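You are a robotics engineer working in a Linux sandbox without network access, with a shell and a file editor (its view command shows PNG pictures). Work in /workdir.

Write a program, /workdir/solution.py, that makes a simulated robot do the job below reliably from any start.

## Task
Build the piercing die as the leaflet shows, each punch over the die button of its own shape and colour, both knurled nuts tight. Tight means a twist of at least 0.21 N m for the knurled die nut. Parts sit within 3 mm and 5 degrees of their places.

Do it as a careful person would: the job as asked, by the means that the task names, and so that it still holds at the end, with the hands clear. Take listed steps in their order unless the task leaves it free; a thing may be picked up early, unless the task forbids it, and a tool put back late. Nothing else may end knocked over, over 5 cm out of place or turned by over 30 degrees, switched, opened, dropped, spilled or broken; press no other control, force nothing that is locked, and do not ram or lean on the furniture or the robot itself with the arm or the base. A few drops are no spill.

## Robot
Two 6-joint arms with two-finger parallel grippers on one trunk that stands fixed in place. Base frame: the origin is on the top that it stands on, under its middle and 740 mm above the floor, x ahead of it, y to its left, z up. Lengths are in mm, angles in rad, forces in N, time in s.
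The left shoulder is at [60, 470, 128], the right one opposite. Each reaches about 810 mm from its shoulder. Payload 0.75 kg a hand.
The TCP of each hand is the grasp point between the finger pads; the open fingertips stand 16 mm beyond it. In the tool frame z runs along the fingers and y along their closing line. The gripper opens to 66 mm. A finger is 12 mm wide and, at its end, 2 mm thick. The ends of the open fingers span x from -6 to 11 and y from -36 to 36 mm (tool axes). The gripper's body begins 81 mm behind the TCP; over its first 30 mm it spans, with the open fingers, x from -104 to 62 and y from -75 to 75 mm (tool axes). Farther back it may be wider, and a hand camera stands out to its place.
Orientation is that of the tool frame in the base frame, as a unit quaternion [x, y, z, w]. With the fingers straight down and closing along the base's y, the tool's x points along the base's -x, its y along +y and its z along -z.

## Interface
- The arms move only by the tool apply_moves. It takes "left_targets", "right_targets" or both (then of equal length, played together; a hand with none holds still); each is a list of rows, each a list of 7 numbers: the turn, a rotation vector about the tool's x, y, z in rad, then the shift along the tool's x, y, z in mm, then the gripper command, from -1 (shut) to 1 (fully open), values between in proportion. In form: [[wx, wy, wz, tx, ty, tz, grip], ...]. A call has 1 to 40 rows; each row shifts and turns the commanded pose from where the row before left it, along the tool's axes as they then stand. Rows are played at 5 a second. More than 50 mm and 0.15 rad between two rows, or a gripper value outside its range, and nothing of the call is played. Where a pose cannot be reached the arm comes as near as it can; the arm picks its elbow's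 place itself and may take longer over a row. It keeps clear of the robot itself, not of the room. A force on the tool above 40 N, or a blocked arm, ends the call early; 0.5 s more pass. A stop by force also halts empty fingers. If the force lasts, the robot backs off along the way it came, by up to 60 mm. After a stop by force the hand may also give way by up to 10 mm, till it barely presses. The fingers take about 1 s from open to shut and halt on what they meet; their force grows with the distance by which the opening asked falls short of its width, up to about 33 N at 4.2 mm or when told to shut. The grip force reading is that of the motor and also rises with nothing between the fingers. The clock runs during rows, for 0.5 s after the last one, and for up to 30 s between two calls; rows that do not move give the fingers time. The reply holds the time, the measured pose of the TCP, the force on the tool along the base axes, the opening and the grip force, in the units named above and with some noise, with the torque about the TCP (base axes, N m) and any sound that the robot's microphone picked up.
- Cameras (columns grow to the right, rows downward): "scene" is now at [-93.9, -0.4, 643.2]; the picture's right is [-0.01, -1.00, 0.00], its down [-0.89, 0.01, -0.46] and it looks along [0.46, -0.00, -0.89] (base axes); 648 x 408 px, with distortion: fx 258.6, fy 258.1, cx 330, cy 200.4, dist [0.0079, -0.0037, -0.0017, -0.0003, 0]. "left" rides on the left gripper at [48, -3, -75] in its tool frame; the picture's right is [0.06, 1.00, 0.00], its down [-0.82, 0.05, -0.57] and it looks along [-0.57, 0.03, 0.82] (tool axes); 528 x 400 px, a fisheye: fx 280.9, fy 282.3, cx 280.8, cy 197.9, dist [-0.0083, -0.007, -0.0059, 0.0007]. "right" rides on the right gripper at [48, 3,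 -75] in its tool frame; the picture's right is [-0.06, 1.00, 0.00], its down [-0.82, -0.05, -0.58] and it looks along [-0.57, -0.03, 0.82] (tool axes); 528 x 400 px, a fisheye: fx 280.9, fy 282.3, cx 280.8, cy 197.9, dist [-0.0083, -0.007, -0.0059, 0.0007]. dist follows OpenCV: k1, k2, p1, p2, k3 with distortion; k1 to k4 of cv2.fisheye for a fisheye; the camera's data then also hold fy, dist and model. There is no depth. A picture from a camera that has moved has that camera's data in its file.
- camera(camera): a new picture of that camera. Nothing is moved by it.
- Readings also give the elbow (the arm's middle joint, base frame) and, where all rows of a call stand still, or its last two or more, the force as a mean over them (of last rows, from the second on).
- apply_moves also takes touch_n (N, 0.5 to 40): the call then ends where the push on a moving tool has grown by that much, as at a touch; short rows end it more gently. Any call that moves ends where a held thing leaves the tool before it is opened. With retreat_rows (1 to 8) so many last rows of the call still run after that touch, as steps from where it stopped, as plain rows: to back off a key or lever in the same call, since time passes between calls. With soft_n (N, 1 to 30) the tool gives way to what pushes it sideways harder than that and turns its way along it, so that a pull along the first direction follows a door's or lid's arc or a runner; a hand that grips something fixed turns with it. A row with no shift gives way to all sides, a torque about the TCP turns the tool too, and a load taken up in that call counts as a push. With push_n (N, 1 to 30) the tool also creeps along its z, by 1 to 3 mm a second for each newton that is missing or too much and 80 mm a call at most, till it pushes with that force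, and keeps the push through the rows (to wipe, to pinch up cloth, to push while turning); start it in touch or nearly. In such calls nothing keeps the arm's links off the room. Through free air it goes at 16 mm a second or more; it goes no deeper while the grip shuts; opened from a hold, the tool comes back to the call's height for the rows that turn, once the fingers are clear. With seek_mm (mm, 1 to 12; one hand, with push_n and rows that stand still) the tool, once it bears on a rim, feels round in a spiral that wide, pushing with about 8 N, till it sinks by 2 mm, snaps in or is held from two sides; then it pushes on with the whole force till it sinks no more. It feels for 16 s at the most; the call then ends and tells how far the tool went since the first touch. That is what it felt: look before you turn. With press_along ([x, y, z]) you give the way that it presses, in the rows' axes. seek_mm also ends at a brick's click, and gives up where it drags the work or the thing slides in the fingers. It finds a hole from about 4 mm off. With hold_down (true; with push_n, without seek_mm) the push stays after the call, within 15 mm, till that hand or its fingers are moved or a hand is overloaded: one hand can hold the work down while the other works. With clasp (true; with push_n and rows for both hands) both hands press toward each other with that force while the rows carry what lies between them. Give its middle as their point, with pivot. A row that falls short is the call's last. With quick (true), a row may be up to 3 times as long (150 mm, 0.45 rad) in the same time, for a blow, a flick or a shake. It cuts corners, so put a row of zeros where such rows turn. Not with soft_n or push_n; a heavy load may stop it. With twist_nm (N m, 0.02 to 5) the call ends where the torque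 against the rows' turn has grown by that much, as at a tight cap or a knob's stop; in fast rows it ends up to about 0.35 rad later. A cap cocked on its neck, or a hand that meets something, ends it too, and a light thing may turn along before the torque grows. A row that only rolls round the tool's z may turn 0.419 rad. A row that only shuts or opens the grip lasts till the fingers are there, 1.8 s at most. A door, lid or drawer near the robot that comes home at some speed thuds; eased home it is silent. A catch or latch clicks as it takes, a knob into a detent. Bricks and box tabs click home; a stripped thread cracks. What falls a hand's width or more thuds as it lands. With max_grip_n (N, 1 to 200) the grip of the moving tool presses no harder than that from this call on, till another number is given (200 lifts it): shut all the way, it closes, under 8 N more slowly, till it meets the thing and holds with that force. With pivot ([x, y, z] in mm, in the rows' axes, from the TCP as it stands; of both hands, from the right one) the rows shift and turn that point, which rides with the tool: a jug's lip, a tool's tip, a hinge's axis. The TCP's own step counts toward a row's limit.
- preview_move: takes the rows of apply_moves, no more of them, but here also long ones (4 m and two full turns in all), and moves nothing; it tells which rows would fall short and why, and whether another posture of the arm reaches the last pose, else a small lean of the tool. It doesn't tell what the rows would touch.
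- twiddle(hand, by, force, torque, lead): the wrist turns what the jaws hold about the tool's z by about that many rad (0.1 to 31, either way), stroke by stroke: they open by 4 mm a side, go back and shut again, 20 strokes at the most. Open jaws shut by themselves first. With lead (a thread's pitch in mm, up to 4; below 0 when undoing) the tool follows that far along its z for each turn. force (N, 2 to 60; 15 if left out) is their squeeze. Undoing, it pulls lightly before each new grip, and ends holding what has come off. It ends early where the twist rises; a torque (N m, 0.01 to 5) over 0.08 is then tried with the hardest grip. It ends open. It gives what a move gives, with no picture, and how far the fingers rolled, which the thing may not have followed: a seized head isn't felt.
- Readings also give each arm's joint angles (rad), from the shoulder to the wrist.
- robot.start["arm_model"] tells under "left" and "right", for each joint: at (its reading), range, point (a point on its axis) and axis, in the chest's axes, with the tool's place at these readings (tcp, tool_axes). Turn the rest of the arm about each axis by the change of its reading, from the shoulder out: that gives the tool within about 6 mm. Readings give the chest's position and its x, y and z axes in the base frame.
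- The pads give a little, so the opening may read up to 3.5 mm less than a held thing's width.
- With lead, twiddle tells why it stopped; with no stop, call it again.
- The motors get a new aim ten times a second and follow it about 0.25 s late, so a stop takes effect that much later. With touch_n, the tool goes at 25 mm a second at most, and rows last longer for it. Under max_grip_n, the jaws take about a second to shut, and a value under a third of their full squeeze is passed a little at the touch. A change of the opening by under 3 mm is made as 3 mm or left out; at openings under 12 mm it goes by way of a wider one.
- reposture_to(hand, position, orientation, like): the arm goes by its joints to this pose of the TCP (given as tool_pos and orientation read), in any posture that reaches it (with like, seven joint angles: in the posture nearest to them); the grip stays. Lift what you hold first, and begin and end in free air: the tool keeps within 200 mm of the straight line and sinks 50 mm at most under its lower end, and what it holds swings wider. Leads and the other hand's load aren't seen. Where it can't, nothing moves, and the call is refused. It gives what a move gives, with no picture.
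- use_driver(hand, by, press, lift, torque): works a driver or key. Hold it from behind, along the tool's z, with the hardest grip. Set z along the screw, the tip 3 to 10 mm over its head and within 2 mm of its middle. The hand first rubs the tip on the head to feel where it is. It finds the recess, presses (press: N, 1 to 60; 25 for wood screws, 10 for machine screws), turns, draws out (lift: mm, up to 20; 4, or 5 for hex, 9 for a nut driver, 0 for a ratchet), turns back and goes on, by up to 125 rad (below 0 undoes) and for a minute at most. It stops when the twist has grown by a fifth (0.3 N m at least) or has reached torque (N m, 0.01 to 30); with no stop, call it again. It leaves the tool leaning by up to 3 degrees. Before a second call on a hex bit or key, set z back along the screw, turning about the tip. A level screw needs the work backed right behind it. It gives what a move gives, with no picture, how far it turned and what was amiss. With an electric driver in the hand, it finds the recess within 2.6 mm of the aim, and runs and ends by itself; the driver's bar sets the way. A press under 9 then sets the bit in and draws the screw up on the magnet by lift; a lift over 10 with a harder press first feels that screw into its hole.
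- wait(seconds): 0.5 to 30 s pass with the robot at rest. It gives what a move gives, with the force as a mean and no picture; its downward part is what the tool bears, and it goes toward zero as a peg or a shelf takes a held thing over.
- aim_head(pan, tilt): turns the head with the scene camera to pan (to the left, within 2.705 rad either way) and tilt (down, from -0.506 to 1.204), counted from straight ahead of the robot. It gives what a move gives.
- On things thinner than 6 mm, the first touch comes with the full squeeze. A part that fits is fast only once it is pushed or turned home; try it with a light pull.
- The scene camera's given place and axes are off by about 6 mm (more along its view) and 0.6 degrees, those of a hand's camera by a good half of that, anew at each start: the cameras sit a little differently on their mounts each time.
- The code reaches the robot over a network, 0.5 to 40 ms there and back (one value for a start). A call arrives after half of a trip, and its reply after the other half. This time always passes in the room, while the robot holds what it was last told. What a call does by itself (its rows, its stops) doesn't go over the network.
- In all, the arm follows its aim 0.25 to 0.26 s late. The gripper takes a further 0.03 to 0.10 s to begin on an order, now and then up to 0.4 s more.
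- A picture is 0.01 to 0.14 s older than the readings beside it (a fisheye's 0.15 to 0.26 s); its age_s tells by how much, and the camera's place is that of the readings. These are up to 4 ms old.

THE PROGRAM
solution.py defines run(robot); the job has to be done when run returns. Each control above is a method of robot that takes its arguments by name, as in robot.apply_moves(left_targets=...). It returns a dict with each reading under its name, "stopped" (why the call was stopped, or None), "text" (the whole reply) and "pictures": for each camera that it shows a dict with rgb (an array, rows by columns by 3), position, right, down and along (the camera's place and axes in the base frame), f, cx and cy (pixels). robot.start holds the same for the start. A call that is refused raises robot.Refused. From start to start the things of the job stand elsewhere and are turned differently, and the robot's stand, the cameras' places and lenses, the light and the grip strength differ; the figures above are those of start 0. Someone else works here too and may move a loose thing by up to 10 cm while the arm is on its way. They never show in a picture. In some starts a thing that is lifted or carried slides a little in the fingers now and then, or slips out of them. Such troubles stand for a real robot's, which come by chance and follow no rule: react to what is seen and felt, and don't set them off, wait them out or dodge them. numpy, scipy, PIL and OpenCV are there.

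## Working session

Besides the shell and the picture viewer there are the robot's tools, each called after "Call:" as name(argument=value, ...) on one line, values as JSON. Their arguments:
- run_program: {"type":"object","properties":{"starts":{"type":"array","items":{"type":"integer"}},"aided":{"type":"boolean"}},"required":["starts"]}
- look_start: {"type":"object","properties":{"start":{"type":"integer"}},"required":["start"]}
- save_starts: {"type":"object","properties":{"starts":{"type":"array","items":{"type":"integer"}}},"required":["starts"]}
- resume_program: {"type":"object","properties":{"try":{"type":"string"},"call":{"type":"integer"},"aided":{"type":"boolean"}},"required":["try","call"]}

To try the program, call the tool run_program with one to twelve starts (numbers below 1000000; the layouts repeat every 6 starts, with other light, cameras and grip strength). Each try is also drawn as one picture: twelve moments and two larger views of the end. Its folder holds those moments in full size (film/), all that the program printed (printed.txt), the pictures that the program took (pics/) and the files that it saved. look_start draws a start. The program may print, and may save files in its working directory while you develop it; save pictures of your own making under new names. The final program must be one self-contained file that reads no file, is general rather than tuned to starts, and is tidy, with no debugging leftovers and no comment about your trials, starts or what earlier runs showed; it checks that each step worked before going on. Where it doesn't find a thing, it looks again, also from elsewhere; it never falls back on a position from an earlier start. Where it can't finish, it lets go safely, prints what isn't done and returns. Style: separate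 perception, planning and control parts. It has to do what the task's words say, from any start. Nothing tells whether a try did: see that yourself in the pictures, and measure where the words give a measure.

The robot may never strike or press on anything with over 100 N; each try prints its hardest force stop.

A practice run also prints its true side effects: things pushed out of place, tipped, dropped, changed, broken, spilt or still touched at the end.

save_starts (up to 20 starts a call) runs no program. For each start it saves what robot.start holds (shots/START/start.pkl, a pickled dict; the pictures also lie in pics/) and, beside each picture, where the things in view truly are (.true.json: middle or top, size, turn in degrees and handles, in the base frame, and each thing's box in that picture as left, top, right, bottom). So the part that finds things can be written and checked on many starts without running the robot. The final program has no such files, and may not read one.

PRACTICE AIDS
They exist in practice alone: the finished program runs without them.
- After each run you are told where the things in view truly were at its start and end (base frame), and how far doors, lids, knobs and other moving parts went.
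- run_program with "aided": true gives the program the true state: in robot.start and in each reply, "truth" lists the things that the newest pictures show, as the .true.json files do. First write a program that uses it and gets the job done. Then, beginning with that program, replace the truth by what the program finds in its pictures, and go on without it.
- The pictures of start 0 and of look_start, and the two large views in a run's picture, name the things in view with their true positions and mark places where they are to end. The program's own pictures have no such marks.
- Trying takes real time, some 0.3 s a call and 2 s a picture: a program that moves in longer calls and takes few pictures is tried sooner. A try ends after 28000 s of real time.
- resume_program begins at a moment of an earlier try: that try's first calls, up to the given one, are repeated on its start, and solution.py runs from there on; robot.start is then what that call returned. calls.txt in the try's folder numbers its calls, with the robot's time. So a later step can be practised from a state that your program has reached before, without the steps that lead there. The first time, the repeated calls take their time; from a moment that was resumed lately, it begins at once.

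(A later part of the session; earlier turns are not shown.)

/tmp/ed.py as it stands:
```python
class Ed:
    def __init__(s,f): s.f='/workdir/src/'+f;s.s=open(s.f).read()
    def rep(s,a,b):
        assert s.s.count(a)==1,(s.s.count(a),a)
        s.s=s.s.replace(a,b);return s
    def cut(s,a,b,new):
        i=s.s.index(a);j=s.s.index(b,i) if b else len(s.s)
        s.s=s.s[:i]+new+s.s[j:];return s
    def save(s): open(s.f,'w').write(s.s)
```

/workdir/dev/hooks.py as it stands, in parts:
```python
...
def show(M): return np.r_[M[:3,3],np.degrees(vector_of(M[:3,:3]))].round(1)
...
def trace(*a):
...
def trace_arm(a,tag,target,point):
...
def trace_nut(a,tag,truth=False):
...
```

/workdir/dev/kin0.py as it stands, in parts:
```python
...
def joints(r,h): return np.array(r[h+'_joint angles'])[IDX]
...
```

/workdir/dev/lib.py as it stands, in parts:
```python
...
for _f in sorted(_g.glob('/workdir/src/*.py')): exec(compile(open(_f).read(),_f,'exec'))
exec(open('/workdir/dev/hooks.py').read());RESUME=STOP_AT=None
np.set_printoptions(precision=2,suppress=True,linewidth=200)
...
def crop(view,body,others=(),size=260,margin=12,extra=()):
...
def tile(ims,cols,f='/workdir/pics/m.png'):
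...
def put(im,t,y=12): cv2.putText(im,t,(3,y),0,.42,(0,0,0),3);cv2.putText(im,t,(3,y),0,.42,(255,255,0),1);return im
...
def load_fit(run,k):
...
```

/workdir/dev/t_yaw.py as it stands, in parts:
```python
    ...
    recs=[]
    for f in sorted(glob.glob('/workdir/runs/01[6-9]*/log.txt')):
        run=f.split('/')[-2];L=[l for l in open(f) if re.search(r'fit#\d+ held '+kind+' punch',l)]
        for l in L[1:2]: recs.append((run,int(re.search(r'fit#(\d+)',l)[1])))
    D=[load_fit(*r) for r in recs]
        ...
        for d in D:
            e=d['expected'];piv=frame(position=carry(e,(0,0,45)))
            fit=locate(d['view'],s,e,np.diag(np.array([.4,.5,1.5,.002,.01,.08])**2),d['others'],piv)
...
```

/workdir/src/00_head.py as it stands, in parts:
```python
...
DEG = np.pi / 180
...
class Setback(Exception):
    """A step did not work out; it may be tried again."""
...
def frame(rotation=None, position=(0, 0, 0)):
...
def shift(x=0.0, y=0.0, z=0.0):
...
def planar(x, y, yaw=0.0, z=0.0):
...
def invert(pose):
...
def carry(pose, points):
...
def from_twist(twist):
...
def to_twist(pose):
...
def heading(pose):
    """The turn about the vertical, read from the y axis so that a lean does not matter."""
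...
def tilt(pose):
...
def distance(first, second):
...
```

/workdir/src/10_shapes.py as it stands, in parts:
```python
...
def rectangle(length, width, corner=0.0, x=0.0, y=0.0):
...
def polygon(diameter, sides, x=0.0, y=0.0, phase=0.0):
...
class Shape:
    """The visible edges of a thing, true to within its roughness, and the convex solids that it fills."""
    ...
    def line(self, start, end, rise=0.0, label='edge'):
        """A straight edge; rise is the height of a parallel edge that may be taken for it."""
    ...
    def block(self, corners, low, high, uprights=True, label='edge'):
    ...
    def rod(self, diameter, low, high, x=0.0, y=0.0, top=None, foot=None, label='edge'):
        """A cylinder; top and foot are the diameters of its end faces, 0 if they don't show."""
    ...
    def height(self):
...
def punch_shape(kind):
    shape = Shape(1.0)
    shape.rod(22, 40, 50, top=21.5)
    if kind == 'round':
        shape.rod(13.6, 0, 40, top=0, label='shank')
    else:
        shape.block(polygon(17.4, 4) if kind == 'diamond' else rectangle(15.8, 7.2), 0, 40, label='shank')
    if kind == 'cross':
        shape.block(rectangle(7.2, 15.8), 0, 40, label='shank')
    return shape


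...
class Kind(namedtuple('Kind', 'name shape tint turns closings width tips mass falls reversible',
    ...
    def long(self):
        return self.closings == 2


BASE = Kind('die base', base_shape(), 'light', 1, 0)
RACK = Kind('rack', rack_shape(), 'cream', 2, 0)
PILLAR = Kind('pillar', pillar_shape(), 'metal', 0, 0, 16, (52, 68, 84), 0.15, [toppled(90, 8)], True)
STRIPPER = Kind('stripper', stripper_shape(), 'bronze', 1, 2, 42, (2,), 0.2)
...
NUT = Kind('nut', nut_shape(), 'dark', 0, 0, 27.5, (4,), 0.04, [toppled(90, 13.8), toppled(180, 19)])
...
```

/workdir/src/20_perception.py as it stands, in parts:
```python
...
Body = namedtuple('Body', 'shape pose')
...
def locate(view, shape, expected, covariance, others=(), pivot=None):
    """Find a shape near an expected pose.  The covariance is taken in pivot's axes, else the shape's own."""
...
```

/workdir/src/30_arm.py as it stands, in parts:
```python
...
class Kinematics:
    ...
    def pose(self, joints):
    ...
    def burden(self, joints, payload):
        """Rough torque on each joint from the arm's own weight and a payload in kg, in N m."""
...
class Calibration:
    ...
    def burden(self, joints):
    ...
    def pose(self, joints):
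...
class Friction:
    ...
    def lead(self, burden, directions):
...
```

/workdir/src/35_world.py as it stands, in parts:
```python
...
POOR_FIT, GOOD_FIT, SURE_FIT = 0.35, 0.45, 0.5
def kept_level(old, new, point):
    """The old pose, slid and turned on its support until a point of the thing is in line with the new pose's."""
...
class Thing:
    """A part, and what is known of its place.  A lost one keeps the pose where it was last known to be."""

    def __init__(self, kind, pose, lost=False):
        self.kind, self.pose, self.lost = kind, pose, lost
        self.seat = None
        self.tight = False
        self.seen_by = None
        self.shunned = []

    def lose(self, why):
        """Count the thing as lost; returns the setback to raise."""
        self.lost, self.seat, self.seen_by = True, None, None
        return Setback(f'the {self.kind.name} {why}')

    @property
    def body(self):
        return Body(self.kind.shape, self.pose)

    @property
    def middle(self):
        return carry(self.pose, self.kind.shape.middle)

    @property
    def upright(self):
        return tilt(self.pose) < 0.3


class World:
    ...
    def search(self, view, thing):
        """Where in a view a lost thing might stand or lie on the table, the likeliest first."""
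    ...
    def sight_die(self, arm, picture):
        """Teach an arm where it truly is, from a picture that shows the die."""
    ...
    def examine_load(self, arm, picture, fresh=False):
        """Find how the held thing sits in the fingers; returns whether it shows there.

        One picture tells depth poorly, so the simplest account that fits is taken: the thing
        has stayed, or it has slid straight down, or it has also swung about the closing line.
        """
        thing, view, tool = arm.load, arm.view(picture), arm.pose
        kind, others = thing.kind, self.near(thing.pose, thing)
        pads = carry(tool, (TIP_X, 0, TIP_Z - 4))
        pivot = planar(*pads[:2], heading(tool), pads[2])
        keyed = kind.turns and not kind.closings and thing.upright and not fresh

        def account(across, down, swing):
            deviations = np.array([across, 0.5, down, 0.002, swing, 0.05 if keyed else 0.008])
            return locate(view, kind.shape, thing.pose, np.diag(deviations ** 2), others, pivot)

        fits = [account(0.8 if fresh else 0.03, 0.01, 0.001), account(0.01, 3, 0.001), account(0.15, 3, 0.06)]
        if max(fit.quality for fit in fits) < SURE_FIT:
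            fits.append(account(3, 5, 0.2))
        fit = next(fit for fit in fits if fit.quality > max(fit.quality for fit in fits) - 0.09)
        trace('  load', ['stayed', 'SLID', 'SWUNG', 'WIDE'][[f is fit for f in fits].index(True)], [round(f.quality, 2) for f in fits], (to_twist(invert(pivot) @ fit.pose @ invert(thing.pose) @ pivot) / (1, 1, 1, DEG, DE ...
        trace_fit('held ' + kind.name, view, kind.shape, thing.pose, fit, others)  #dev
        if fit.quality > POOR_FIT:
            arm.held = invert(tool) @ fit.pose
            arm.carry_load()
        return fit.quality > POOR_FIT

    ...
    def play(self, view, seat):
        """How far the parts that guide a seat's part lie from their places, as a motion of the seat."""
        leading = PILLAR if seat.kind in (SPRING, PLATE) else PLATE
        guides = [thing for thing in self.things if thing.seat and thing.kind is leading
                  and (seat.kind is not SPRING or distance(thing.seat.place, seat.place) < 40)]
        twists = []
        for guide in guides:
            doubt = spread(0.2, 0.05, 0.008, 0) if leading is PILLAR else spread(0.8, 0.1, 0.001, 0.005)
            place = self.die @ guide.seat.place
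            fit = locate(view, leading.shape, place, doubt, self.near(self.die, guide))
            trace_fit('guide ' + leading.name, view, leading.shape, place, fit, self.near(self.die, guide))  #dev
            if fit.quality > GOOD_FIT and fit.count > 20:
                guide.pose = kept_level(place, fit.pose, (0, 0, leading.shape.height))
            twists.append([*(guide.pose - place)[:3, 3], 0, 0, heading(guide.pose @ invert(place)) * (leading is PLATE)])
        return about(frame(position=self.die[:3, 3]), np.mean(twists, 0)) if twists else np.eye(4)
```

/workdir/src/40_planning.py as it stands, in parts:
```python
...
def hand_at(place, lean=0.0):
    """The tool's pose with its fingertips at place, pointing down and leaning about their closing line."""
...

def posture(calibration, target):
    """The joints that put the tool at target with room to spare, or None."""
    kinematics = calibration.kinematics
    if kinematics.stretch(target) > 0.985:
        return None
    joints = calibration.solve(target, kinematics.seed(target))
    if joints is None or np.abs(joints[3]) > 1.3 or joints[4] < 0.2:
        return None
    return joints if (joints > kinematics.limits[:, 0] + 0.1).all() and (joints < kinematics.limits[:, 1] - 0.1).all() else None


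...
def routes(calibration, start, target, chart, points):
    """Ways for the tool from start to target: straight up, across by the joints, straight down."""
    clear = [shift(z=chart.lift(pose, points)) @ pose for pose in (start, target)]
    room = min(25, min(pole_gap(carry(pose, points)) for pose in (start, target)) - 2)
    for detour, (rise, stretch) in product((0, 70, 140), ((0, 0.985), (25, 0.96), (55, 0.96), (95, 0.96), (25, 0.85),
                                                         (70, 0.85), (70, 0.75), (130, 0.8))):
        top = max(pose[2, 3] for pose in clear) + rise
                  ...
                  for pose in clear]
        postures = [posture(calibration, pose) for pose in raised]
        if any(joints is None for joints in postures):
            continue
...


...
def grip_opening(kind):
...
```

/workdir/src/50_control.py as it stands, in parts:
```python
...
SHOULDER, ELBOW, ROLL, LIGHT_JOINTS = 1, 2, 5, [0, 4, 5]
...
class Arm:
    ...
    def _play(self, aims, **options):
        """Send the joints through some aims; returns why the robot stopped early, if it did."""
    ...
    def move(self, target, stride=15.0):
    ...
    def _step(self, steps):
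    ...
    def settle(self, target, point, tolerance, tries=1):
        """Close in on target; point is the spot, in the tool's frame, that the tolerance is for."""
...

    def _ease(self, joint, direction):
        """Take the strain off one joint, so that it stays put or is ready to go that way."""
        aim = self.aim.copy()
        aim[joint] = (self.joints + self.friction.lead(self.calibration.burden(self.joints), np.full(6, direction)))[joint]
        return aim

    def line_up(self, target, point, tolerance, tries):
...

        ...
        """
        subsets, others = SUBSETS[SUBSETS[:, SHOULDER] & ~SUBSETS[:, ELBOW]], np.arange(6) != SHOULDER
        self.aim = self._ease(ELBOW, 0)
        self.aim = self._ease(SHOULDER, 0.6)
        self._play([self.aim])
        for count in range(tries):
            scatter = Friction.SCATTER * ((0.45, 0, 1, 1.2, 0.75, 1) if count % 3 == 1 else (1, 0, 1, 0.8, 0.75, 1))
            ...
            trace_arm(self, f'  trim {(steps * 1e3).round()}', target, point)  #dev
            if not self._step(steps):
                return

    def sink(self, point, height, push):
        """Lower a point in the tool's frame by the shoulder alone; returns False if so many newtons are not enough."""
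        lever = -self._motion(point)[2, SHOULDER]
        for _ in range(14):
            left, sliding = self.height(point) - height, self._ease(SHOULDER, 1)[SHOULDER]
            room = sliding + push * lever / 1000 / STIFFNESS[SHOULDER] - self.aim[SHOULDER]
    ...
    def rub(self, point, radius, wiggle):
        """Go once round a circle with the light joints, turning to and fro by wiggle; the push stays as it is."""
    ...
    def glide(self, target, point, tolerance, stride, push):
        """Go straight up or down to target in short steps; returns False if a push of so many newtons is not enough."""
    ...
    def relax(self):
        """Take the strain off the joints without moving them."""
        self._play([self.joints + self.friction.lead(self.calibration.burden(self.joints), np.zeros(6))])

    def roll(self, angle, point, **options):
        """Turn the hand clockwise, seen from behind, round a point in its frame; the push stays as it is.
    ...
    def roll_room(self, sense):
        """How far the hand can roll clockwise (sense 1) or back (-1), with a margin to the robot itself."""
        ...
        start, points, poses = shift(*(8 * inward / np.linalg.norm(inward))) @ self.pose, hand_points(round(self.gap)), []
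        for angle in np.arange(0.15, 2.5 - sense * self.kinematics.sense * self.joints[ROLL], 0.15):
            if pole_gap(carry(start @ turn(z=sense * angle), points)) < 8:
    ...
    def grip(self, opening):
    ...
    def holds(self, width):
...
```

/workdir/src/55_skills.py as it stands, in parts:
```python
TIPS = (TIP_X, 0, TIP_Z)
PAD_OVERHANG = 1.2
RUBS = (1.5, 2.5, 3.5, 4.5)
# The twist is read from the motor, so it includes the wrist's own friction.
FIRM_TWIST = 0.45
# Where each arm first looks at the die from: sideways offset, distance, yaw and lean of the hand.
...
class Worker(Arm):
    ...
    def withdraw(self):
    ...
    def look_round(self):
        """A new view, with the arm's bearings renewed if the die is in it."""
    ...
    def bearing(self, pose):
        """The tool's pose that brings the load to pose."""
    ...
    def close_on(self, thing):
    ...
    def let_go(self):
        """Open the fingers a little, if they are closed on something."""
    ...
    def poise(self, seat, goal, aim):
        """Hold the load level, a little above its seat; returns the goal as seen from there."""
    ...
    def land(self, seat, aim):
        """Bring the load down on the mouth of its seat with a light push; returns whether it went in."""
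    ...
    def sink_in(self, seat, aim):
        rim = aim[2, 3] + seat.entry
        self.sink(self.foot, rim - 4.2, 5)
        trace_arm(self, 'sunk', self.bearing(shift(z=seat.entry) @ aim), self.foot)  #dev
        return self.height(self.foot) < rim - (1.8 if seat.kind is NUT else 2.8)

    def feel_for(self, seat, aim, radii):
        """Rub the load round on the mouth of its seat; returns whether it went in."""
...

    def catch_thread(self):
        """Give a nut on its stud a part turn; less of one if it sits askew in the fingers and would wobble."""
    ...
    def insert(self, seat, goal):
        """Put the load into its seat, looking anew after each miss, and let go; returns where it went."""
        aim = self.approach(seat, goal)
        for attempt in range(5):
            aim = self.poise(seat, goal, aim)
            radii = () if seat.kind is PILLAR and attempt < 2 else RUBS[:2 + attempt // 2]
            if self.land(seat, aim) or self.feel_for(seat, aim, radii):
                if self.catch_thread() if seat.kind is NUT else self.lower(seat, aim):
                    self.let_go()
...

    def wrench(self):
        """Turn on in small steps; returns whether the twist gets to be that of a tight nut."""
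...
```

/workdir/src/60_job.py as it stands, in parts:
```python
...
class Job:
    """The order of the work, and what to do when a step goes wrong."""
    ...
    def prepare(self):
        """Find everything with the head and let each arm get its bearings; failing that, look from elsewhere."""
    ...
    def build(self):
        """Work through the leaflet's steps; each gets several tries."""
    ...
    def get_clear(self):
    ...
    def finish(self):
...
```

```bash
cd /workdir && cat > dev/t_yaw2.py <<'EOF'
import sys;sys.path.insert(0,'/workdir/dev')
from lib import *
import glob,re
ims=[]
for kind in ('diamond','cross'):
    recs=[]
    for f in sorted(glob.glob('/workdir/runs/01[6-9]*/log.txt')):
        run=f.split('/')[-2];L=[l for l in open(f) if re.search(r'fit#\d+ held '+kind+' punch',l)]
        for l in L[1:2]: recs.append((run,int(re.search(r'fit#(\d+)',l)[1])))
    for r in recs[:4]:
        d=load_fit(*r);ims.append(put(crop(d['view'],Body(d['shape'],d['expected']),d['others']+d['view'].screens,260,6),str(r)))
tile(ims,4)
EOF
python3 dev/t_yaw2.py
```

```text
(no output)
```

View /workdir/pics/m.png

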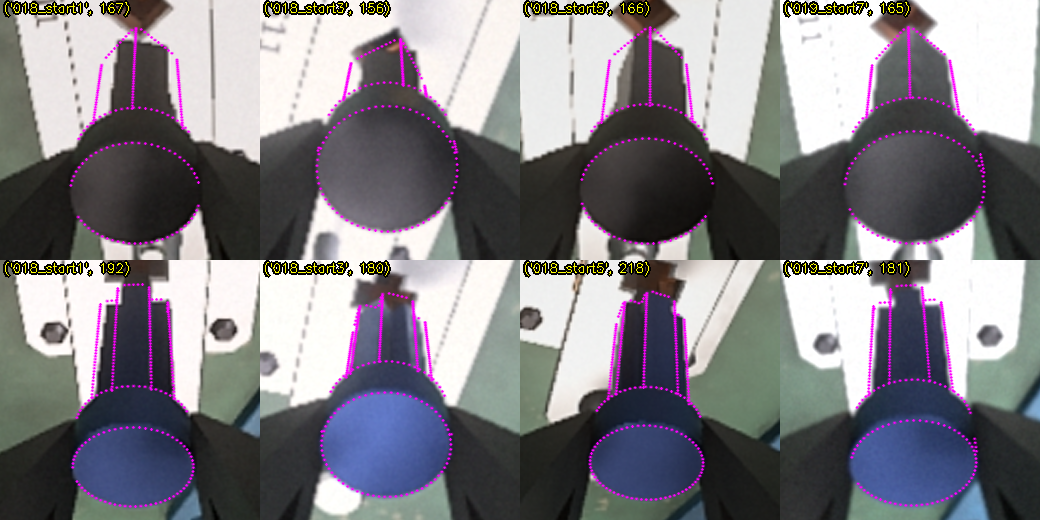

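```bash
cd /workdir && python3 - <<'EOF'
import json,glob
for s in range(0,12):
    f=glob.glob(f'shots/{s}/pics/*scene*.true.json')[0];T=json.load(open(f));T=T if isinstance(T,list) else T.get('things',T)
    print(s,[(t['name'][:7],t.get('yaw'),t.get('size')) for t in T if 'piercing' in t['name'] and 'round' not in t['name'] or 'rack' in t['name']])
print([t for t in T if 'nut' in t['name']][0])
EOF
grep -h "leg diamond\|fit#[0-9]* \(held \)\?diamond punch\|load " runs/018_start1/log.txt | grep -A12 "leg diamond punch" | cut -c1-130 | head -24
```

```text
0 [('diamond', 90.0, [22.0, 22.0, 50.0]), ('cross p', 90.0, [22.0, 22.0, 50.0])]
1 [('diamond', 90.0, [22.0, 22.0, 50.0]), ('cross p', 90.0, [22.0, 22.0, 50.0])]
2 [('diamond', -90.0, [22.0, 22.0, 50.0]), ('cross p', -90.0, [22.0, 22.0, 50.0])]
3 [('diamond', -90.0, [22.0, 22.0, 50.0]), ('cross p', -90.0, [22.0, 22.0, 50.0])]
4 [('diamond', -90.0, [22.0, 22.0, 50.0]), ('cross p', -90.0, [22.0, 22.0, 50.0])]
5 [('diamond', -90.0, [22.0, 22.0, 50.0]), ('cross p', -90.0, [22.0, 22.0, 50.0])]
6 [('diamond', 90.0, [22.0, 22.0, 50.0]), ('cross p', 90.0, [22.0, 22.0, 50.0])]
7 [('diamond', 90.0, [22.0, 22.0, 50.0]), ('cross p', 90.0, [22.0, 22.0, 50.0])]
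8 [('diamond', -90.0, [22.0, 22.0, 50.0]), ('cross p', -90.0, [22.0, 22.0, 50.0])]
9 [('diamond', -90.0, [22.0, 22.0, 50.0]), ('cross p', -90.0, [22.0, 22.0, 50.0])]
10 [('diamond', -90.0, [22.0, 22.0, 50.0]), ('cross p', -90.0, [22.0, 22.0, 50.0])]
11 [('diamond', -90.0, [22.0, 22.0, 50.0]), ('cross p', -90.0, [22.0, 22.0, 50.0])]
{'name': 'knurled die nut', 'centre': [24.0, -179.0, 10.0], 'size': [28.0, 28.0, 19.0], 'yaw': 85.0, 'tilt': 0, 'foot_top_z': [0.0, 19.0], 'box': [396, 253, 409, 267]}
970 leg diamond punch right final 0.9 [  64.9 -137.3   64.     6.5   -8.5   74.8]
973 fit#162 diamond punch 0.8 111 [  2.2  -3.2   0.3  -0.    0.  -33.9]
974 leg diamond punch right final 1.0 [  67.3 -140.5   64.     4.9   -9.2   56. ]
977 fit#163 diamond punch 0.75 113 [ 0.2 -0.2  0.2 -0.   0.   0.6]
979 fit#164 diamond punch 0.77 120 [-0.2 -0.   0.2 -0.   0.   0.5]
983 fit#165 diamond punch 0.78 124 [ 0.3  0.1  0.1 -0.   0.   0.3]
990   load stayed 0.78 [ 0.1 -0.1 -0.  -0.   0.  -0.1] 0.77 [ 0.  -0.1  0.1 -0.   0.  -0. ] 0.81 [-0.  -0.1  0.2 -0.   1.2 -0.1]
990 fit#166 held diamond punch 0.78 93 [ 0.1  0.  -0.  -0.   0.  -0.1]
999   load stayed 0.39 [-0.   0.  -0.   0.   0.  -1.2] 0.39 [ 0.  -0.  -0.1  0.   0.  -1.1] 0.40 [ 0.4 -0.1 -0.6 -0.  -1.2 -0.9]
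999 fit#167 held diamond punch 0.39 195 [ 0.  -0.  -0.  -0.   0.  -1.2]
1003   load stayed 0.41 [-0.  -0.  -0.  -0.  -0.   0.6] 0.41 [-0.  -0.  -0.  -0.  -0.   0.6] 0.41 [ 0.2 -0.  -0.2 -0.  -0.9 -0.1]
1003 fit#168 held diamond punch 0.41 192 [ 0.  -0.   0.   0.  -0.   0.6]
1020 leg diamond punch right final 0.9 [285.4 -59.6  59.    4.   -9.5  45.5]
1023 fit#169 diamond punch 0.76 178 [ 0.8  1.6 -0.2  0.1 -0.  34.2]
1024 leg diamond punch right final 0.9 [285.9 -57.9  59.    7.   -8.3  79.6]
1027 fit#170 diamond punch 0.73 188 [-0.1 -0.  -0.1  0.  -0.   1.2]
1029 fit#171 diamond punch 0.67 211 [ 0.1  0.4 -0.4  0.  -0.   2.7]
1033 fit#172 diamond punch 0.62 220 [-0.  -0.2 -0.1  0.  -0.   2.4]
1040   load stayed 0.61 [-0.1 -0.3 -0.  -0.   0.   1.5] 0.61 [ 0.  -0.3 -0.2 -0.   0.   1.1] 0.61 [-0.1 -0.3 -0.1 -0.   0.2  1.5]
1040 fit#173 held diamond punch 0.61 207 [ 0.3 -0.2 -0.  -0.  -0.   1.5]
1044   load stayed 0.63 [ 0.2  0.5 -0.   0.1 -0.  -7.8] 0.62 [-0.   0.6  0.2  0.1 -0.  -7.7] 0.65 [ 0.7  0.4 -0.7  0.1 -0.1 -8.1]
1044 fit#174 held diamond punch 0.63 212 [-0.3  0.3 -0.   0.   0.1 -7.8]
1049   load stayed 0.65 [-0.   0.1 -0.   0.1 -0.  -4.3] 0.66 [ 0.   0.1 -0.1  0.1 -0.  -4.4] 0.67 [ 0.3  0.1 -0.5  0.1  0.1 -4.2]
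1049 fit#177 held diamond punch 0.65 212 [-0.  -0.  -0.   0.   0.1 -4.3]
```

```bash
cd /workdir && cat > dev/t_yaw.py <<'EOF'
import sys;sys.path.insert(0,'/workdir/dev')
from lib import *
import glob,re
def pun(kind,a,b,hd=22,top=21.5,foot=0):
    shape=Shape(1.0);shape.rod(hd,40,50,top=top)
    if kind=='round': shape.rod(a,foot,40,top=0,label='shank');return shape
    shape.block(polygon(a,4) if kind=='diamond' else rectangle(a,b),foot,40,label='shank')
    if kind=='cross': shape.block(rectangle(b,a),foot,40,label='shank')
    return shape
for kind,models in (('round',[(13.6,0),(13.2,0),(12.8,0),(13.2,0,22,21.5,1)]),('cross',[(15,6.3),(15,6.3,22,21.5,1),(15,6.3,21.7,21.5)]),('diamond',[(16.2,0),(15.8,0),(15.4,0),(15.8,0,22,21.5,1)])):
    recs=[]
    for f in sorted(glob.glob('/workdir/runs/01[6-9]*/log.txt')):
        run=f.split('/')[-2];L=[l for l in open(f) if re.search(r'fit#\d+ held '+kind+' punch',l)]
        if kind!='diamond' or run>'019':
            for l in L[1:3]: recs.append((run,int(re.search(r'fit#(\d+)',l)[1])))
    D=[load_fit(*r) for r in recs]
    for m in models:
        s=pun(kind,*m);out=[];q=[]
        for d in D:
            e=d['expected'];piv=frame(position=carry(e,(0,0,45)))
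            fit=locate(d['view'],s,e,np.diag(np.array([.4,.5,1.5,.002,.01,.08])**2),d['others'],piv)
            out.append(heading(fit.pose@invert(e))/DEG);q.append(fit.quality)
        print(kind,m,np.round(out,1) if kind!='round' else '','q',np.mean(q).round(3))
EOF
python3 dev/t_yaw.py
```

```text
round (13.6, 0)  q 0.721
round (13.2, 0)  q 0.779
round (12.8, 0)  q 0.79
round (13.2, 0, 22, 21.5, 1)  q 0.765
cross (15, 6.3) [ 3.2  2.   4.7  4.   2.3  2.6  1.4  2.4  1.1 -2.5] q 0.692
cross (15, 6.3, 22, 21.5, 1) [ 3.3  2.   4.6  3.9  2.3  2.6  0.9  2.4  1.  -2.4] q 0.691
cross (15, 6.3, 21.7, 21.5) [ 3.1  2.   4.8  4.1  2.3  2.6  1.6  2.3  1.1 -2.7] q 0.693
diamond (16.2, 0) [ 1.2  3.   0.2 -1.5] q 0.768
diamond (15.8, 0) [ 1.1  3.1 -0.3 -1.8] q 0.755
diamond (15.4, 0) [ 0.9  2.2 -1.2 -2.7] q 0.698
diamond (15.8, 0, 22, 21.5, 1) [ 1.   3.  -0.2 -1.9] q 0.737
```

```bash
cd /workdir && cat > /tmp/e1.py <<'EOF'
import sys;sys.path.insert(0,'/workdir/dev')
from ed import Ed
e=Ed('10_shapes.py')
e.rep("shape.rod(13.6, 0, 40, top=0, label='shank')","shape.rod(13, 0, 40, top=0, label='shank')")
e.rep("polygon(17.4, 4) if kind == 'diamond' else rectangle(15.8, 7.2)","polygon(16.1, 4) if kind == 'diamond' else rectangle(15, 6.4)")
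e.rep("rectangle(7.2, 15.8)","rectangle(6.4, 15)")
e.rep("""        return self.closings == 2
""","""        return self.closings == 2

    @property
    def tall(self):
        return self.tips[0] > 20
""")
e.save()

e=Ed('35_world.py')
e.rep("""        has stayed, or it has slid straight down, or it has also swung about the closing line.
""","""        has stayed, or slid straight down, or also swung about the closing line, or also turned.
""")
e.cut("        keyed = kind.turns and not kind.closings","        if max(fit.quality for fit in fits) < SURE_FIT","""
        def account(across, down, swing, yaw=0.008 if kind.closings else 0.001):
            deviations = np.array([across, 0.5, down, 0.002, swing, yaw])
            return locate(view, kind.shape, thing.pose, np.diag(deviations ** 2), others, pivot)

        fits = [account(0.8 if fresh else 0.03, 0.01, 0.001), account(0.01, 3, 0.001), account(0.15, 3, 0.06)]
        if kind.turns and not kind.closings and thing.upright and not fresh:
            fits.append(account(0.15, 1.5, 0.03, 0.15))
""")
e.rep("['stayed', 'SLID', 'SWUNG', 'WIDE']","['stayed', 'SLID', 'SWUNG', 'WIDE', 'WIDE']")
e.rep("""            if fit.quality > GOOD_FIT and fit.count > 20:
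                guide.pose = kept_level(place, fit.pose, (0, 0, leading.shape.height))
""","""            found = kept_level(place, fit.pose, (0, 0, leading.shape.height))
            if fit.quality > GOOD_FIT and distance(found, place) < 2.3:
                guide.pose = guide.pose @ from_twist(to_twist(invert(guide.pose) @ found) * fit.count / (fit.count + 40))
""")
e.save()

e=Ed('40_planning.py')
e.rep('''def posture(calibration, target):
    """The joints that put the tool at target with room to spare, or None."""''','''def posture(calibration, target, spare=0.1):
    """The joints that put the tool at target with so much of their ranges to spare, or None."""''')
e.rep("(joints > kinematics.limits[:, 0] + 0.1).all() and (joints < kinematics.limits[:, 1] - 0.1).all()","(joints > kinematics.limits[:, 0] + spare).all() and (joints < kinematics.limits[:, 1] - spare).all()")
e.rep("postures = [posture(calibration, pose) for pose in raised]","postures = [posture(calibration, pose, spare) for pose, spare in zip(raised, (0, 0.1))]")
e.save()

e=Ed('50_control.py')
e.rep('''    def _ease(self, joint, direction):
        """Take the strain off one joint, so that it stays put or is ready to go that way."""
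        aim = self.aim.copy()
        aim[joint] = (self.joints + self.friction.lead(self.calibration.burden(self.joints), np.full(6, direction)))[joint]
        return aim
''','''    def _eased(self, shoulder=0.0):
        """The command under which all joints stay put; shoulder is how near that one is to giving way downward."""
        directions = np.where(np.arange(6) == SHOULDER, shoulder, 0)
        return self.joints + self.friction.lead(self.calibration.burden(self.joints), directions)
''')
e.rep('''        self.aim = self._ease(ELBOW, 0)
        self.aim = self._ease(SHOULDER, 0.6)
        self._play([self.aim])
''','''        self._play([self._eased(0.6)])
''')
e.rep('''            if not self._step(steps):
                return

    def sink''','''            if not self._step(steps):
                break
        self._play([self._eased(0.6)])

    def sink''')
e.rep("self._ease(SHOULDER, 1)[SHOULDER]","self._eased(1)[SHOULDER]")
e.rep("self._play([self.joints + self.friction.lead(self.calibration.burden(self.joints), np.zeros(6))])","self._play([self._eased()])")
e.rep('''    def roll(self, angle, point, **options):''','''    @property
    def rolled(self):
        """How far the hand is rolled clockwise, seen from behind."""
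        return self.kinematics.sense * self.joints[ROLL]

    def roll(self, angle, point, **options):''')
e.rep("np.arange(0.15, 2.5 - sense * self.kinematics.sense * self.joints[ROLL], 0.15)","np.arange(0.15, 2.6 - sense * self.rolled, 0.15)")
e.save()

e=Ed('55_skills.py')
e.rep("RUBS = (1.5, 2.5, 3.5, 4.5)\n","RUBS = (1.5, 3, 4.5, 6)\n# Where a part is landed, try by try, from where its seat is seen to be.\nLANDINGS = [(0, 0)] * 3 + polygon(2.6, 5)[[0, 2, 4, 1, 3]].tolist()\n")
e.rep('''        rim = aim[2, 3] + seat.entry
        self.sink(self.foot, rim - 4.2, 5)
''','''        rim, bite = aim[2, 3] + seat.entry, 4.2 if seat.release else 6
        self.sink(self.foot, rim - bite, 5)
''')
e.rep("rim - (1.8 if seat.kind is NUT else 2.8)","rim - (1.8 if seat.kind is NUT else 0.68 * bite)")
e.cut("    def feel_for(self","    def catch_thread",'''    def jiggle(self, kind, radius):
        self.rub(self.foot, radius, radius * (0.003 if kind.long else 0.02) * bool(kind.turns))
        trace('rubbed', radius)  #dev

    def feel_for(self, seat, aim, radii):
        """Rub the load round on the mouth of its seat; returns whether it went in."""
        for radius in radii:
            self.jiggle(seat.kind, radius)
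            if self.sink_in(seat, aim):
                return True
        return False

    def lower(self, seat, aim):
        """Guide the load down its seat, jiggling it where it hangs; returns whether it is seen to be far enough."""
        found = np.clip(to_twist(invert(aim) @ self.load.pose), -1.5, 1.5)
        goal = self.bearing(shift(z=seat.release or -2) @ aim @ from_twist(found * (0.5, 0.5, 0, 0, 0, 0.5)))
        for radius in RUBS[1:]:
            self.glide(goal, self.foot, (0.6, 0.6, 1, 0.012, 0.012, 0.005 if seat.kind.long else 0.012), 6, 8)
            trace_arm(self, 'down', self.bearing(aim), self.foot)  #dev
            if not seat.release + 3 < self.height(self.foot) - aim[2, 3] < seat.entry - 8:
                break
            self.jiggle(seat.kind, radius)
        self.relax()
        picture = self.picture()
        self.world.examine_load(self, picture)
        self.world.sight_die(self, picture)
        trace('HOME?', show(invert(aim) @ self.load.pose))  #dev
        return (self.load.pose - aim)[2, 3] < seat.release + 4 and tilt(self.load.pose) < 6 * DEG

''')
e.rep('''        for attempt in range(5):
            aim = self.poise(seat, goal, aim)
            radii = () if seat.kind is PILLAR and attempt < 2 else RUBS[:2 + attempt // 2]
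            if self.land(seat, aim) or self.feel_for(seat, aim, radii):
''','''        for attempt, aside in enumerate(LANDINGS):
            aim = self.poise(seat, goal, aim)
            radii = RUBS[:1 if seat.kind.tall else 2 + attempt]
            if self.land(seat, shift(*aside) @ aim) or self.feel_for(seat, aim, radii):
''')
e.cut("    def wrench(self)",None,'''    def wrench(self, room):
        """Turn on in small steps, by no more than room; returns whether the twist gets to be that of a tight nut."""
        twists = []
        for _ in range(int(min(room, 0.5) / 0.025)):
            self.roll(0.025, TIPS)
            trace_nut(self, 'wrench')  #dev
            twists.append(self.twist)
            if twists[-1] > FIRM_TWIST + 0.14 or sum(twist > FIRM_TWIST for twist in twists) > 5:
                return True
        return False

    def tighten(self, nut):
        """Run a nut down its stud, stroke by stroke, until it stands firm."""
        home = self.world.play(self.look_round(), nut.seat) @ self.world.die @ nut.seat.place

        def round_nut(rise=0.0):
            return hand_at(planar(*home[:2, 3], heading(self.pose), home[2, 3] + 10 + rise))

        self.grip(grip_opening(NUT))
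        self.settle(round_nut(24), TIPS, (1.2, 1.2, 4, 0.02, 0.02, 0.03), 2)
        self.move(round_nut(2), 6)
        first, last = self.rolled - self.roll_room(-1), self.rolled + self.roll_room(1)
        trace('stroke', first, last)  #dev
        for _ in range(int(min(100 / (last - first + 0.1), 60))):
            self.roll(first - self.rolled, TIPS)
            self.settle(round_nut(), TIPS, (0.7, 0.7, 1.2, 0.02, 0.02, 0.03), 5)
            trace_arm(self, 'round nut', round_nut(), TIPS)  #dev
            self.close_on(nut)
            self.sink(TIPS, self.height(TIPS) - 2, 3)
            trace_nut(self, 'gripped')  #dev
            self.roll(last - self.rolled, TIPS, twist_nm=0.33)
            trace_nut(self, 'turned', True)  #dev
            firm = self.wrench(last - self.rolled)
            trace_nut(self, 'wrenched', True)  #dev
            if not self.holds(NUT.width):
                raise Setback('the fingers have slipped off the nut')
            self.let_go()
            if firm:
                nut.pose = home
                return self.withdraw()
        raise Setback('the nut does not get tight')
''')
e.rep("FIRM_TWIST = 0.45","FIRM_TWIST = 0.37")
e.save()
EOF
python3 /tmp/e1.py && grep -n "_ease(" src/*.py; grep -n "ck_\|CHECK" runs/019_start9/log.txt | tail -5; grep CHECK runs/019_start7/log.txt | tail -12 | head -6
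```

```text
843:1164 CHECKPOINT fitting the nut robot 1312s real 1265s
886:1226 CHECKPOINT tighten robot 1386s real 1353s
1015:1438 CHECKPOINT tighten robot 1697s real 2143s
1034:1470 CHECKPOINT fitting the nut robot 1732s real 2200s
1077:1536 CHECKPOINT tighten robot 1824s real 2327s
1593 CHECKPOINT fitting the top shoe robot 1825s real 2011s
1657 CHECKPOINT fitting the nut robot 1891s real 2088s
1716 CHECKPOINT tighten robot 1955s real 2149s
1792 CHECKPOINT tighten robot 2105s real 2452s
1945 CHECKPOINT fitting the nut robot 2295s real 2913s
2000 CHECKPOINT tighten robot 2358s real 2981s
```

```bash
cd /workdir && cat > dev/x_retighten.py <<'EOF'
def _run(robot):
    job=Job(robot)
    try:
        job.prepare();job.build()
        nuts=[t for t in job.world.things if t.kind is NUT]
        first=min(nuts,key=lambda t:t.when)
        trace('RECHECK');job.tighten(first)
    except Setback as s:
        print('Giving up',s);job.get_clear()
    job.finish()
_t=Job.tighten
def _tt(self,nut):
    nut.when=_SPY[0].n;_t(self,nut)
Job.tighten=_tt
EOF
python3 dev/build.py dev extra=dev/x_retighten.py
```

```text
(no output)
```

Call:
run_program(starts=[6,8], aided=true)

```text
start 6: the program ran to its end; ended at 2996 s after 2655 calls; force stops 1, the hardest at 40 N; side effects: none; picture: runs/020_start6/film.png
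truly, at the start (base frame, mm): die pillar middle [70.0, -305.0, 56.0], turned 90.0 degrees; die pillar middle [70.0, -267.0, 56.0], turned 90.0 degrees; round die button middle [134.0, -205.0, 10.0], turned 123.0 degrees; diamond die button middle [208.0, -89.0, 10.0], turned 66.0 degrees; cross die button middle [173.0, -305.0, 10.0], turned 85.0 degrees; bronze stripper middle [289.0, -172.0, 5.0], turned 91.0 degrees; pillar spring middle [338.0, 41.0, 23.0], turned 91.0 degrees; pillar spring middle [279.0, 132.0, 23.0], turned 81.0 degrees; punch plate middle [198.0, 310.0, 23.0], turned 90.0 degrees; round piercing punch middle [70.0, -185.0, 30.0], turned 90.0 degrees; diamond piercing punch middle [70.0, -143.0, 30.0], turned 90.0 degrees; cross piercing punch middle [70.0, -227.0, 30.0], turned 90.0 degrees; top shoe middle [55.0, 223.0, 17.0], turned 61.0 degrees; knurled die nut middle [268.0, 208.0, 10.0], turned -95.0 degrees; knurled die nut middle [286.0, 266.0, 10.0], turned -121.0 degrees
truly, at the end (base frame, mm): die pillar middle [140.0, -35.0, 55.0], turned 44.0 degrees; die pillar middle [140.0, 135.0, 55.0], turned -44.0 degrees; bronze stripper middle [140.0, 50.0, 40.0], turned 90.0 degrees; pillar spring middle [140.0, -35.0, 45.0], turned 65.0 degrees; pillar spring middle [140.0, 135.0, 45.0], turned 62.0 degrees; punch plate middle [140.0, 50.0, 90.0], turned 90.0 degrees; round piercing punch middle [140.0, 16.0, 64.0], turned 76.0 degrees; diamond piercing punch middle [140.0, 50.0, 64.0], turned 90.0 degrees; cross piercing punch middle [163.0, -243.0, 25.0], turned 14.0 degrees; top shoe middle [55.0, 223.0, 17.0], turned 61.0 degrees; knurled die nut middle [268.0, 208.0, 10.0], turned -95.0 degrees; knurled die nut middle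 [286.0, 266.0, 10.0], turned -121.0 degrees
Setback: the cross punch is not where it was.
Setback: the cross punch is nowhere to be seen.
Setback: the cross punch does not go in.
Setback: the cross punch does not go in.
Setback: the cross punch does not go in.
Setback: the cross punch does not go in.
Giving up the cross punch does not go in
Not done: fitting the cross punch, fitting the top shoe, fitting the nut, fitting the nut, tightening the nut, tightening the nut.
END 2655 3514s

start 8: the program ran to its end; ended at 2016 s after 1619 calls; force stops 0; side effects: none; picture: runs/020_start8/film.png
truly, at the start (base frame, mm): die pillar middle [230.0, 355.0, 56.0], turned -90.0 degrees; die pillar middle [230.0, 317.0, 56.0], turned -90.0 degrees; round die button middle [163.0, 139.0, 10.0], turned -96.0 degrees; diamond die button middle [177.0, 193.0, 10.0], turned -79.0 degrees; cross die button middle [18.0, 322.0, 10.0], turned -57.0 degrees; bronze stripper middle [75.0, 268.0, 5.0], turned -95.0 degrees; pillar spring middle [69.0, 114.0, 23.0], turned -97.0 degrees; pillar spring middle [18.0, 115.0, 23.0], turned -87.0 degrees; punch plate middle [126.0, -244.0, 23.0], turned -78.0 degrees; round piercing punch middle [230.0, 235.0, 30.0], turned -90.0 degrees; diamond piercing punch middle [230.0, 193.0, 30.0], turned -90.0 degrees; cross piercing punch middle [230.0, 277.0, 30.0], turned -90.0 degrees; top shoe middle [277.0, -192.0, 17.0], turned -112.0 degrees; knurled die nut middle [-20.0, -106.0, 10.0], turned 52.0 degrees; knurled die nut middle [48.0, -305.0, 10.0], turned 84.0 degrees; leaflet middle [485.0, 66.0, 133.0], turned -96.0 degrees
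truly, at the end (base frame, mm): die pillar middle [161.0, 85.0, 55.0], turned -78.0 degrees; die pillar middle [159.0, -85.0, 55.0], turned -117.0 degrees; bronze stripper middle [160.0, 0.0, 40.0], turned -90.0 degrees; pillar spring middle [161.0, 85.0, 45.0], turned -143.0 degrees; pillar spring middle [159.0, -85.0, 45.0], turned -70.0 degrees; punch plate middle [160.0, 0.0, 90.0], turned -91.0 degrees; top shoe middle [160.0, 0.0, 106.0], turned -91.0 degrees; knurled die nut middle [159.0, -58.0, 112.0], turned -113.0 degrees; knurled die nut middle [161.0, 58.0, 110.0], turned 82.0 degrees; screw carton middle [545.0, 460.0, 30.0], turned -85.0 degrees; leaflet middle [485.0, 66.0, 133.0], turned -96.0 degrees
Setback: the fingers have slipped off the nut.
Giving up the fingers have slipped off the nut
The die is built and both nuts are tight.
END 1619 3255s
```

```bash
cd /workdir; python3 dev/land.py 020_start6 020_start8 | cut -c1-260; grep -n "SETBACK\|CHECKPOINT" runs/020_start6/log.txt | tail -14 | cut -c1-110
```

```text
== 020_start6
62 pilla r0: L(0.5,0.7,3) -5.6(-0.0,-0.9) D0.4 H0.7,0.3,1.7,0.2,0.3 S0.84:0.0
129 pilla r20: L(-0.3,1.3,5) -8.1(-0.1,-0.3) D1.0 H-0.8,0.7,0.9,0.1,0.4 S0.86:0.1
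217 round butto r0: L(0.4,0.8,4) -1.8(0.2,-0.1) -3.6(0.2,0.3) D5.1 H0.3,-0.2,4.9,-0.2,-0.0 P21:-0.2
298 diamo butto r0: L(0.3,0.3,2) -1.4(0.2,-0.1) -4.1(0.2,0.5) D4.7 H-0.2,-0.4,4.6,-0.1,-0.2 P10:-0.4
368 cross butto r10: L(0.2,0.9,2) -1.3(0.2,1.0) -3.0(-0.1,1.1) D4.7 H-1.1,-0.2,4.6,0.2,0.2 P25:0.0
465 strip r10: L(1.1,0.9,4) -7.4(0.0,-0.1) D-0.3 H0.5,-0.1,-0.4,-0.1,-0.3 S0.73:0.3
536 sprin l0: L(-0.4,0.2,4) -5.8(-0.5,-0.5) D-0.1 H0.1,0.2,-0.1,-0.0,0.0 S0.79:-0.1
616 sprin l10: L(0.3,0.6,-2) -5.7(-0.1,2.3) D0.7 H0.1,0.5,0.5,-0.1,-0.1 S0.71:0.0
690 punch plate l0: L(0.5,-0.6,3) -8.8(0.3,1.3) D0.4 H-0.0,-0.1,0.2,0.1,0.4 S0.58:0.0
774 round punch r10: L(-0.6,-0.6,3) -8.9(-0.6,-0.9) D0.0 H0.2,0.2,-0.1,0.1,-0.1 S0.83:0.0
854 diamo punch r10: L(-0.1,-0.1,1) -5.3(-0.4,-0.5) D-0.2 H-0.4,0.4,-0.3,0.1,-0.1 S0.85:-0.1
1028 cross punch r20: L(1.0,-0.2,1) -1.0(0.9,0.5) -1.6 X L(-0.1,0.4,1) -0.8(0.1,0.9) -1.0 X L(0.1,0.1,3) -1.0(-0.1,-0.2) -1.0 X L(0.5,0.1,3) -0.7(0.5,0.7) -1.1 X L(0.1,0.3,1) -1.1(0.3,0.6) -1.3 X L(0.2,-0.1,2) -1.1(0.3,1.0) -1.5 X L(-0.2,0.4,3) -1.2(-0.0,0.9) 
1330 cross punch r20: L(0.1,0.5,4) 0.6(0.4,1.6) 0.4 X L(-0.6,-0.9,0) 0.2(-0.5,-0.2) -0.6 X L(-1.0,-0.2,3) 0.7(-0.4,1.8) 0.5 X L(-1.3,0.5,1) 0.5(-1.0,1.6) 0.1 X L(1.2,0.0,2) 0.8(1.4,0.6) 0.5 X L(0.7,0.2,3) 0.4(0.5,0.9) 0.4 X L(0.2,-0.2,0) 0.2(0.3,0.2) 0.2 X L(0
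1670 cross punch r20: L(0.2,0.2,3) 0.9(0.2,1.1) 0.5 X L(-1.1,0.2,1) 0.6(-1.0,0.8) 0.6 X L(0.0,0.4,4) 0.4(0.0,0.7) -0.0 X L(0.1,-0.2,1) 0.6(0.1,-0.1) 0.4 X L(0.1,0.2,3) 0.7(0.1,0.0) 0.5 X L(0.4,2.1,4) 3.1(0.5,3.2) 2.8 X L(-0.5,0.2,4) 0.7(-0.5,1.5) 0.5 X L(0.2,-
1996 cross punch r20: L(-1.2,1.2,1) 0.3(-1.0,1.9) 0.0 X L(-0.7,1.7,4) 0.2(-0.2,3.4) 0.1 X L(0.4,-0.0,4) 0.4(0.6,1.5) -0.2 X L(-0.2,-0.7,0) 0.1(0.1,0.1) -0.1 X L(-1.4,0.0,1) 0.4(-1.2,0.8) 0.3 X L(-0.1,0.2,1) 0.3(0.0,0.4) 0.1 X L(0.7,-0.0,5) 0.3(0.5,0.0) -0.1 X 
2347 cross punch r20: L(-0.0,-0.2,1) 0.6(-0.1,0.4) 0.4 X L(-0.2,0.4,4) 0.3(0.1,0.5) 0.1 X L(-1.9,1.1,5) 0.8(-1.3,2.9) -0.1 X L(0.0,0.2,1) 0.1(0.1,0.7) 0.1 X L(-0.1,-0.4,1) 0.7(0.0,0.4) 0.2 X L(0.2,0.3,4) 0.5(-0.4,-0.3) 0.1 X L(-1.2,-1.0,-0) -0.2(-1.3,-0.6) -0.
== 020_start8
64 pilla l0: L(0.6,-0.6,4) -5.8(-0.5,1.3) D1.2 H-0.2,0.0,1.2,0.1,0.1 S0.83:0.0
138 pilla l10: L(0.1,1.1,1) -7.7(-0.5,1.2) D0.7 H0.3,0.3,0.4,-0.0,0.1 S0.87:0.1
249 round butto l0: L(-0.0,-1.0,4) -0.7(0.4,0.3) -2.5 -3.5(-0.0,0.0) D3.5 H-0.2,-0.3,3.3,0.2,0.3 P10:0.1
328 diamo butto l0: L(0.4,-1.2,3) -1.3(-0.2,-0.6) -3.5(-0.0,-0.3) D4.5 H0.4,0.2,4.5,-0.1,-0.0 P10:-0.3
406 cross butto l20: L(-0.4,-0.9,3) -0.9(-0.7,-1.1) -3.5(-0.1,-0.4) D3.8 H0.0,0.6,3.9,-0.0,-0.1 P10:-0.0
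499 strip l0: L(0.0,-0.8,4) -5.5(-0.1,0.1) D0.7 H0.2,0.1,0.2,-0.0,-0.3 S0.69:0.4
571 sprin l0: L(0.1,-0.3,3) -5.3(-0.3,-0.1) D-0.1 H-0.4,0.3,-0.1,-0.2,-0.4 S0.84:-0.1
647 sprin l20: L(0.2,-0.1,1) -5.4(-0.2,0.8) D-0.3 H0.1,0.4,-0.4,-0.2,0.1 S0.74:-0.0
727 punch plate r0: L(0.4,-0.0,4) -5.8(0.3,0.2) D0.1 H-0.0,0.5,0.1,-0.0,0.0 S0.68:0.2
794 round punch l0: L(0.1,0.3,2) -0.3(-0.3,0.5) -5.6(-0.7,1.3) D-0.2 H0.7,0.5,0.5,-0.2,-0.0 S0.75:-0.0
858 diamo punch l0: L(1.0,-0.3,5) -5.6(0.2,0.0) D0.1 H0.1,-0.0,0.7,0.1,-0.3 S0.91:-0.0
934 cross punch l10: L(-0.6,-0.1,2) -7.8(-0.2,-0.4) D-0.3 H-0.6,-0.1,-0.2,-0.0,0.1 S0.91:-0.0
1015 top shoe r0: L(0.2,0.3,2) -6.6(0.4,0.1) D0.2 H-0.4,-0.1,0.2,0.1,-0.2 S0.67:-0.3
1069 nut r0: L(0.5,1.9,0) 0.3(0.2,2.1) -4.7(-0.2,2.4)
1323 nut r0: L(-0.2,-0.3,4) -2.1(-0.7,0.4) SETBACK
621:927 CHECKPOINT fitting the cross punch robot 1056s real 1025s
624:932 SETBACK the cross punch is not where it was
625:935 CHECKPOINT fitting the cross punch robot 1070s real 1035s
688:993 SETBACK the cross punch is nowhere to be seen
689:996 CHECKPOINT fitting the cross punch robot 1180s real 1119s
913:1305 SETBACK the cross punch does not go in
922:1325 CHECKPOINT fitting the cross punch robot 1571s real 1608s
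1160:1649 SETBACK the cross punch does not go in
1169:1669 CHECKPOINT fitting the cross punch robot 1934s real 2116s
1387:1976 SETBACK the cross punch does not go in
1395:1995 CHECKPOINT fitting the cross punch robot 2285s real 2594s
1622:2326 SETBACK the cross punch does not go in
1631:2346 CHECKPOINT fitting the cross punch robot 2660s real 3048s
1822:2633 SETBACK the cross punch does not go in
```

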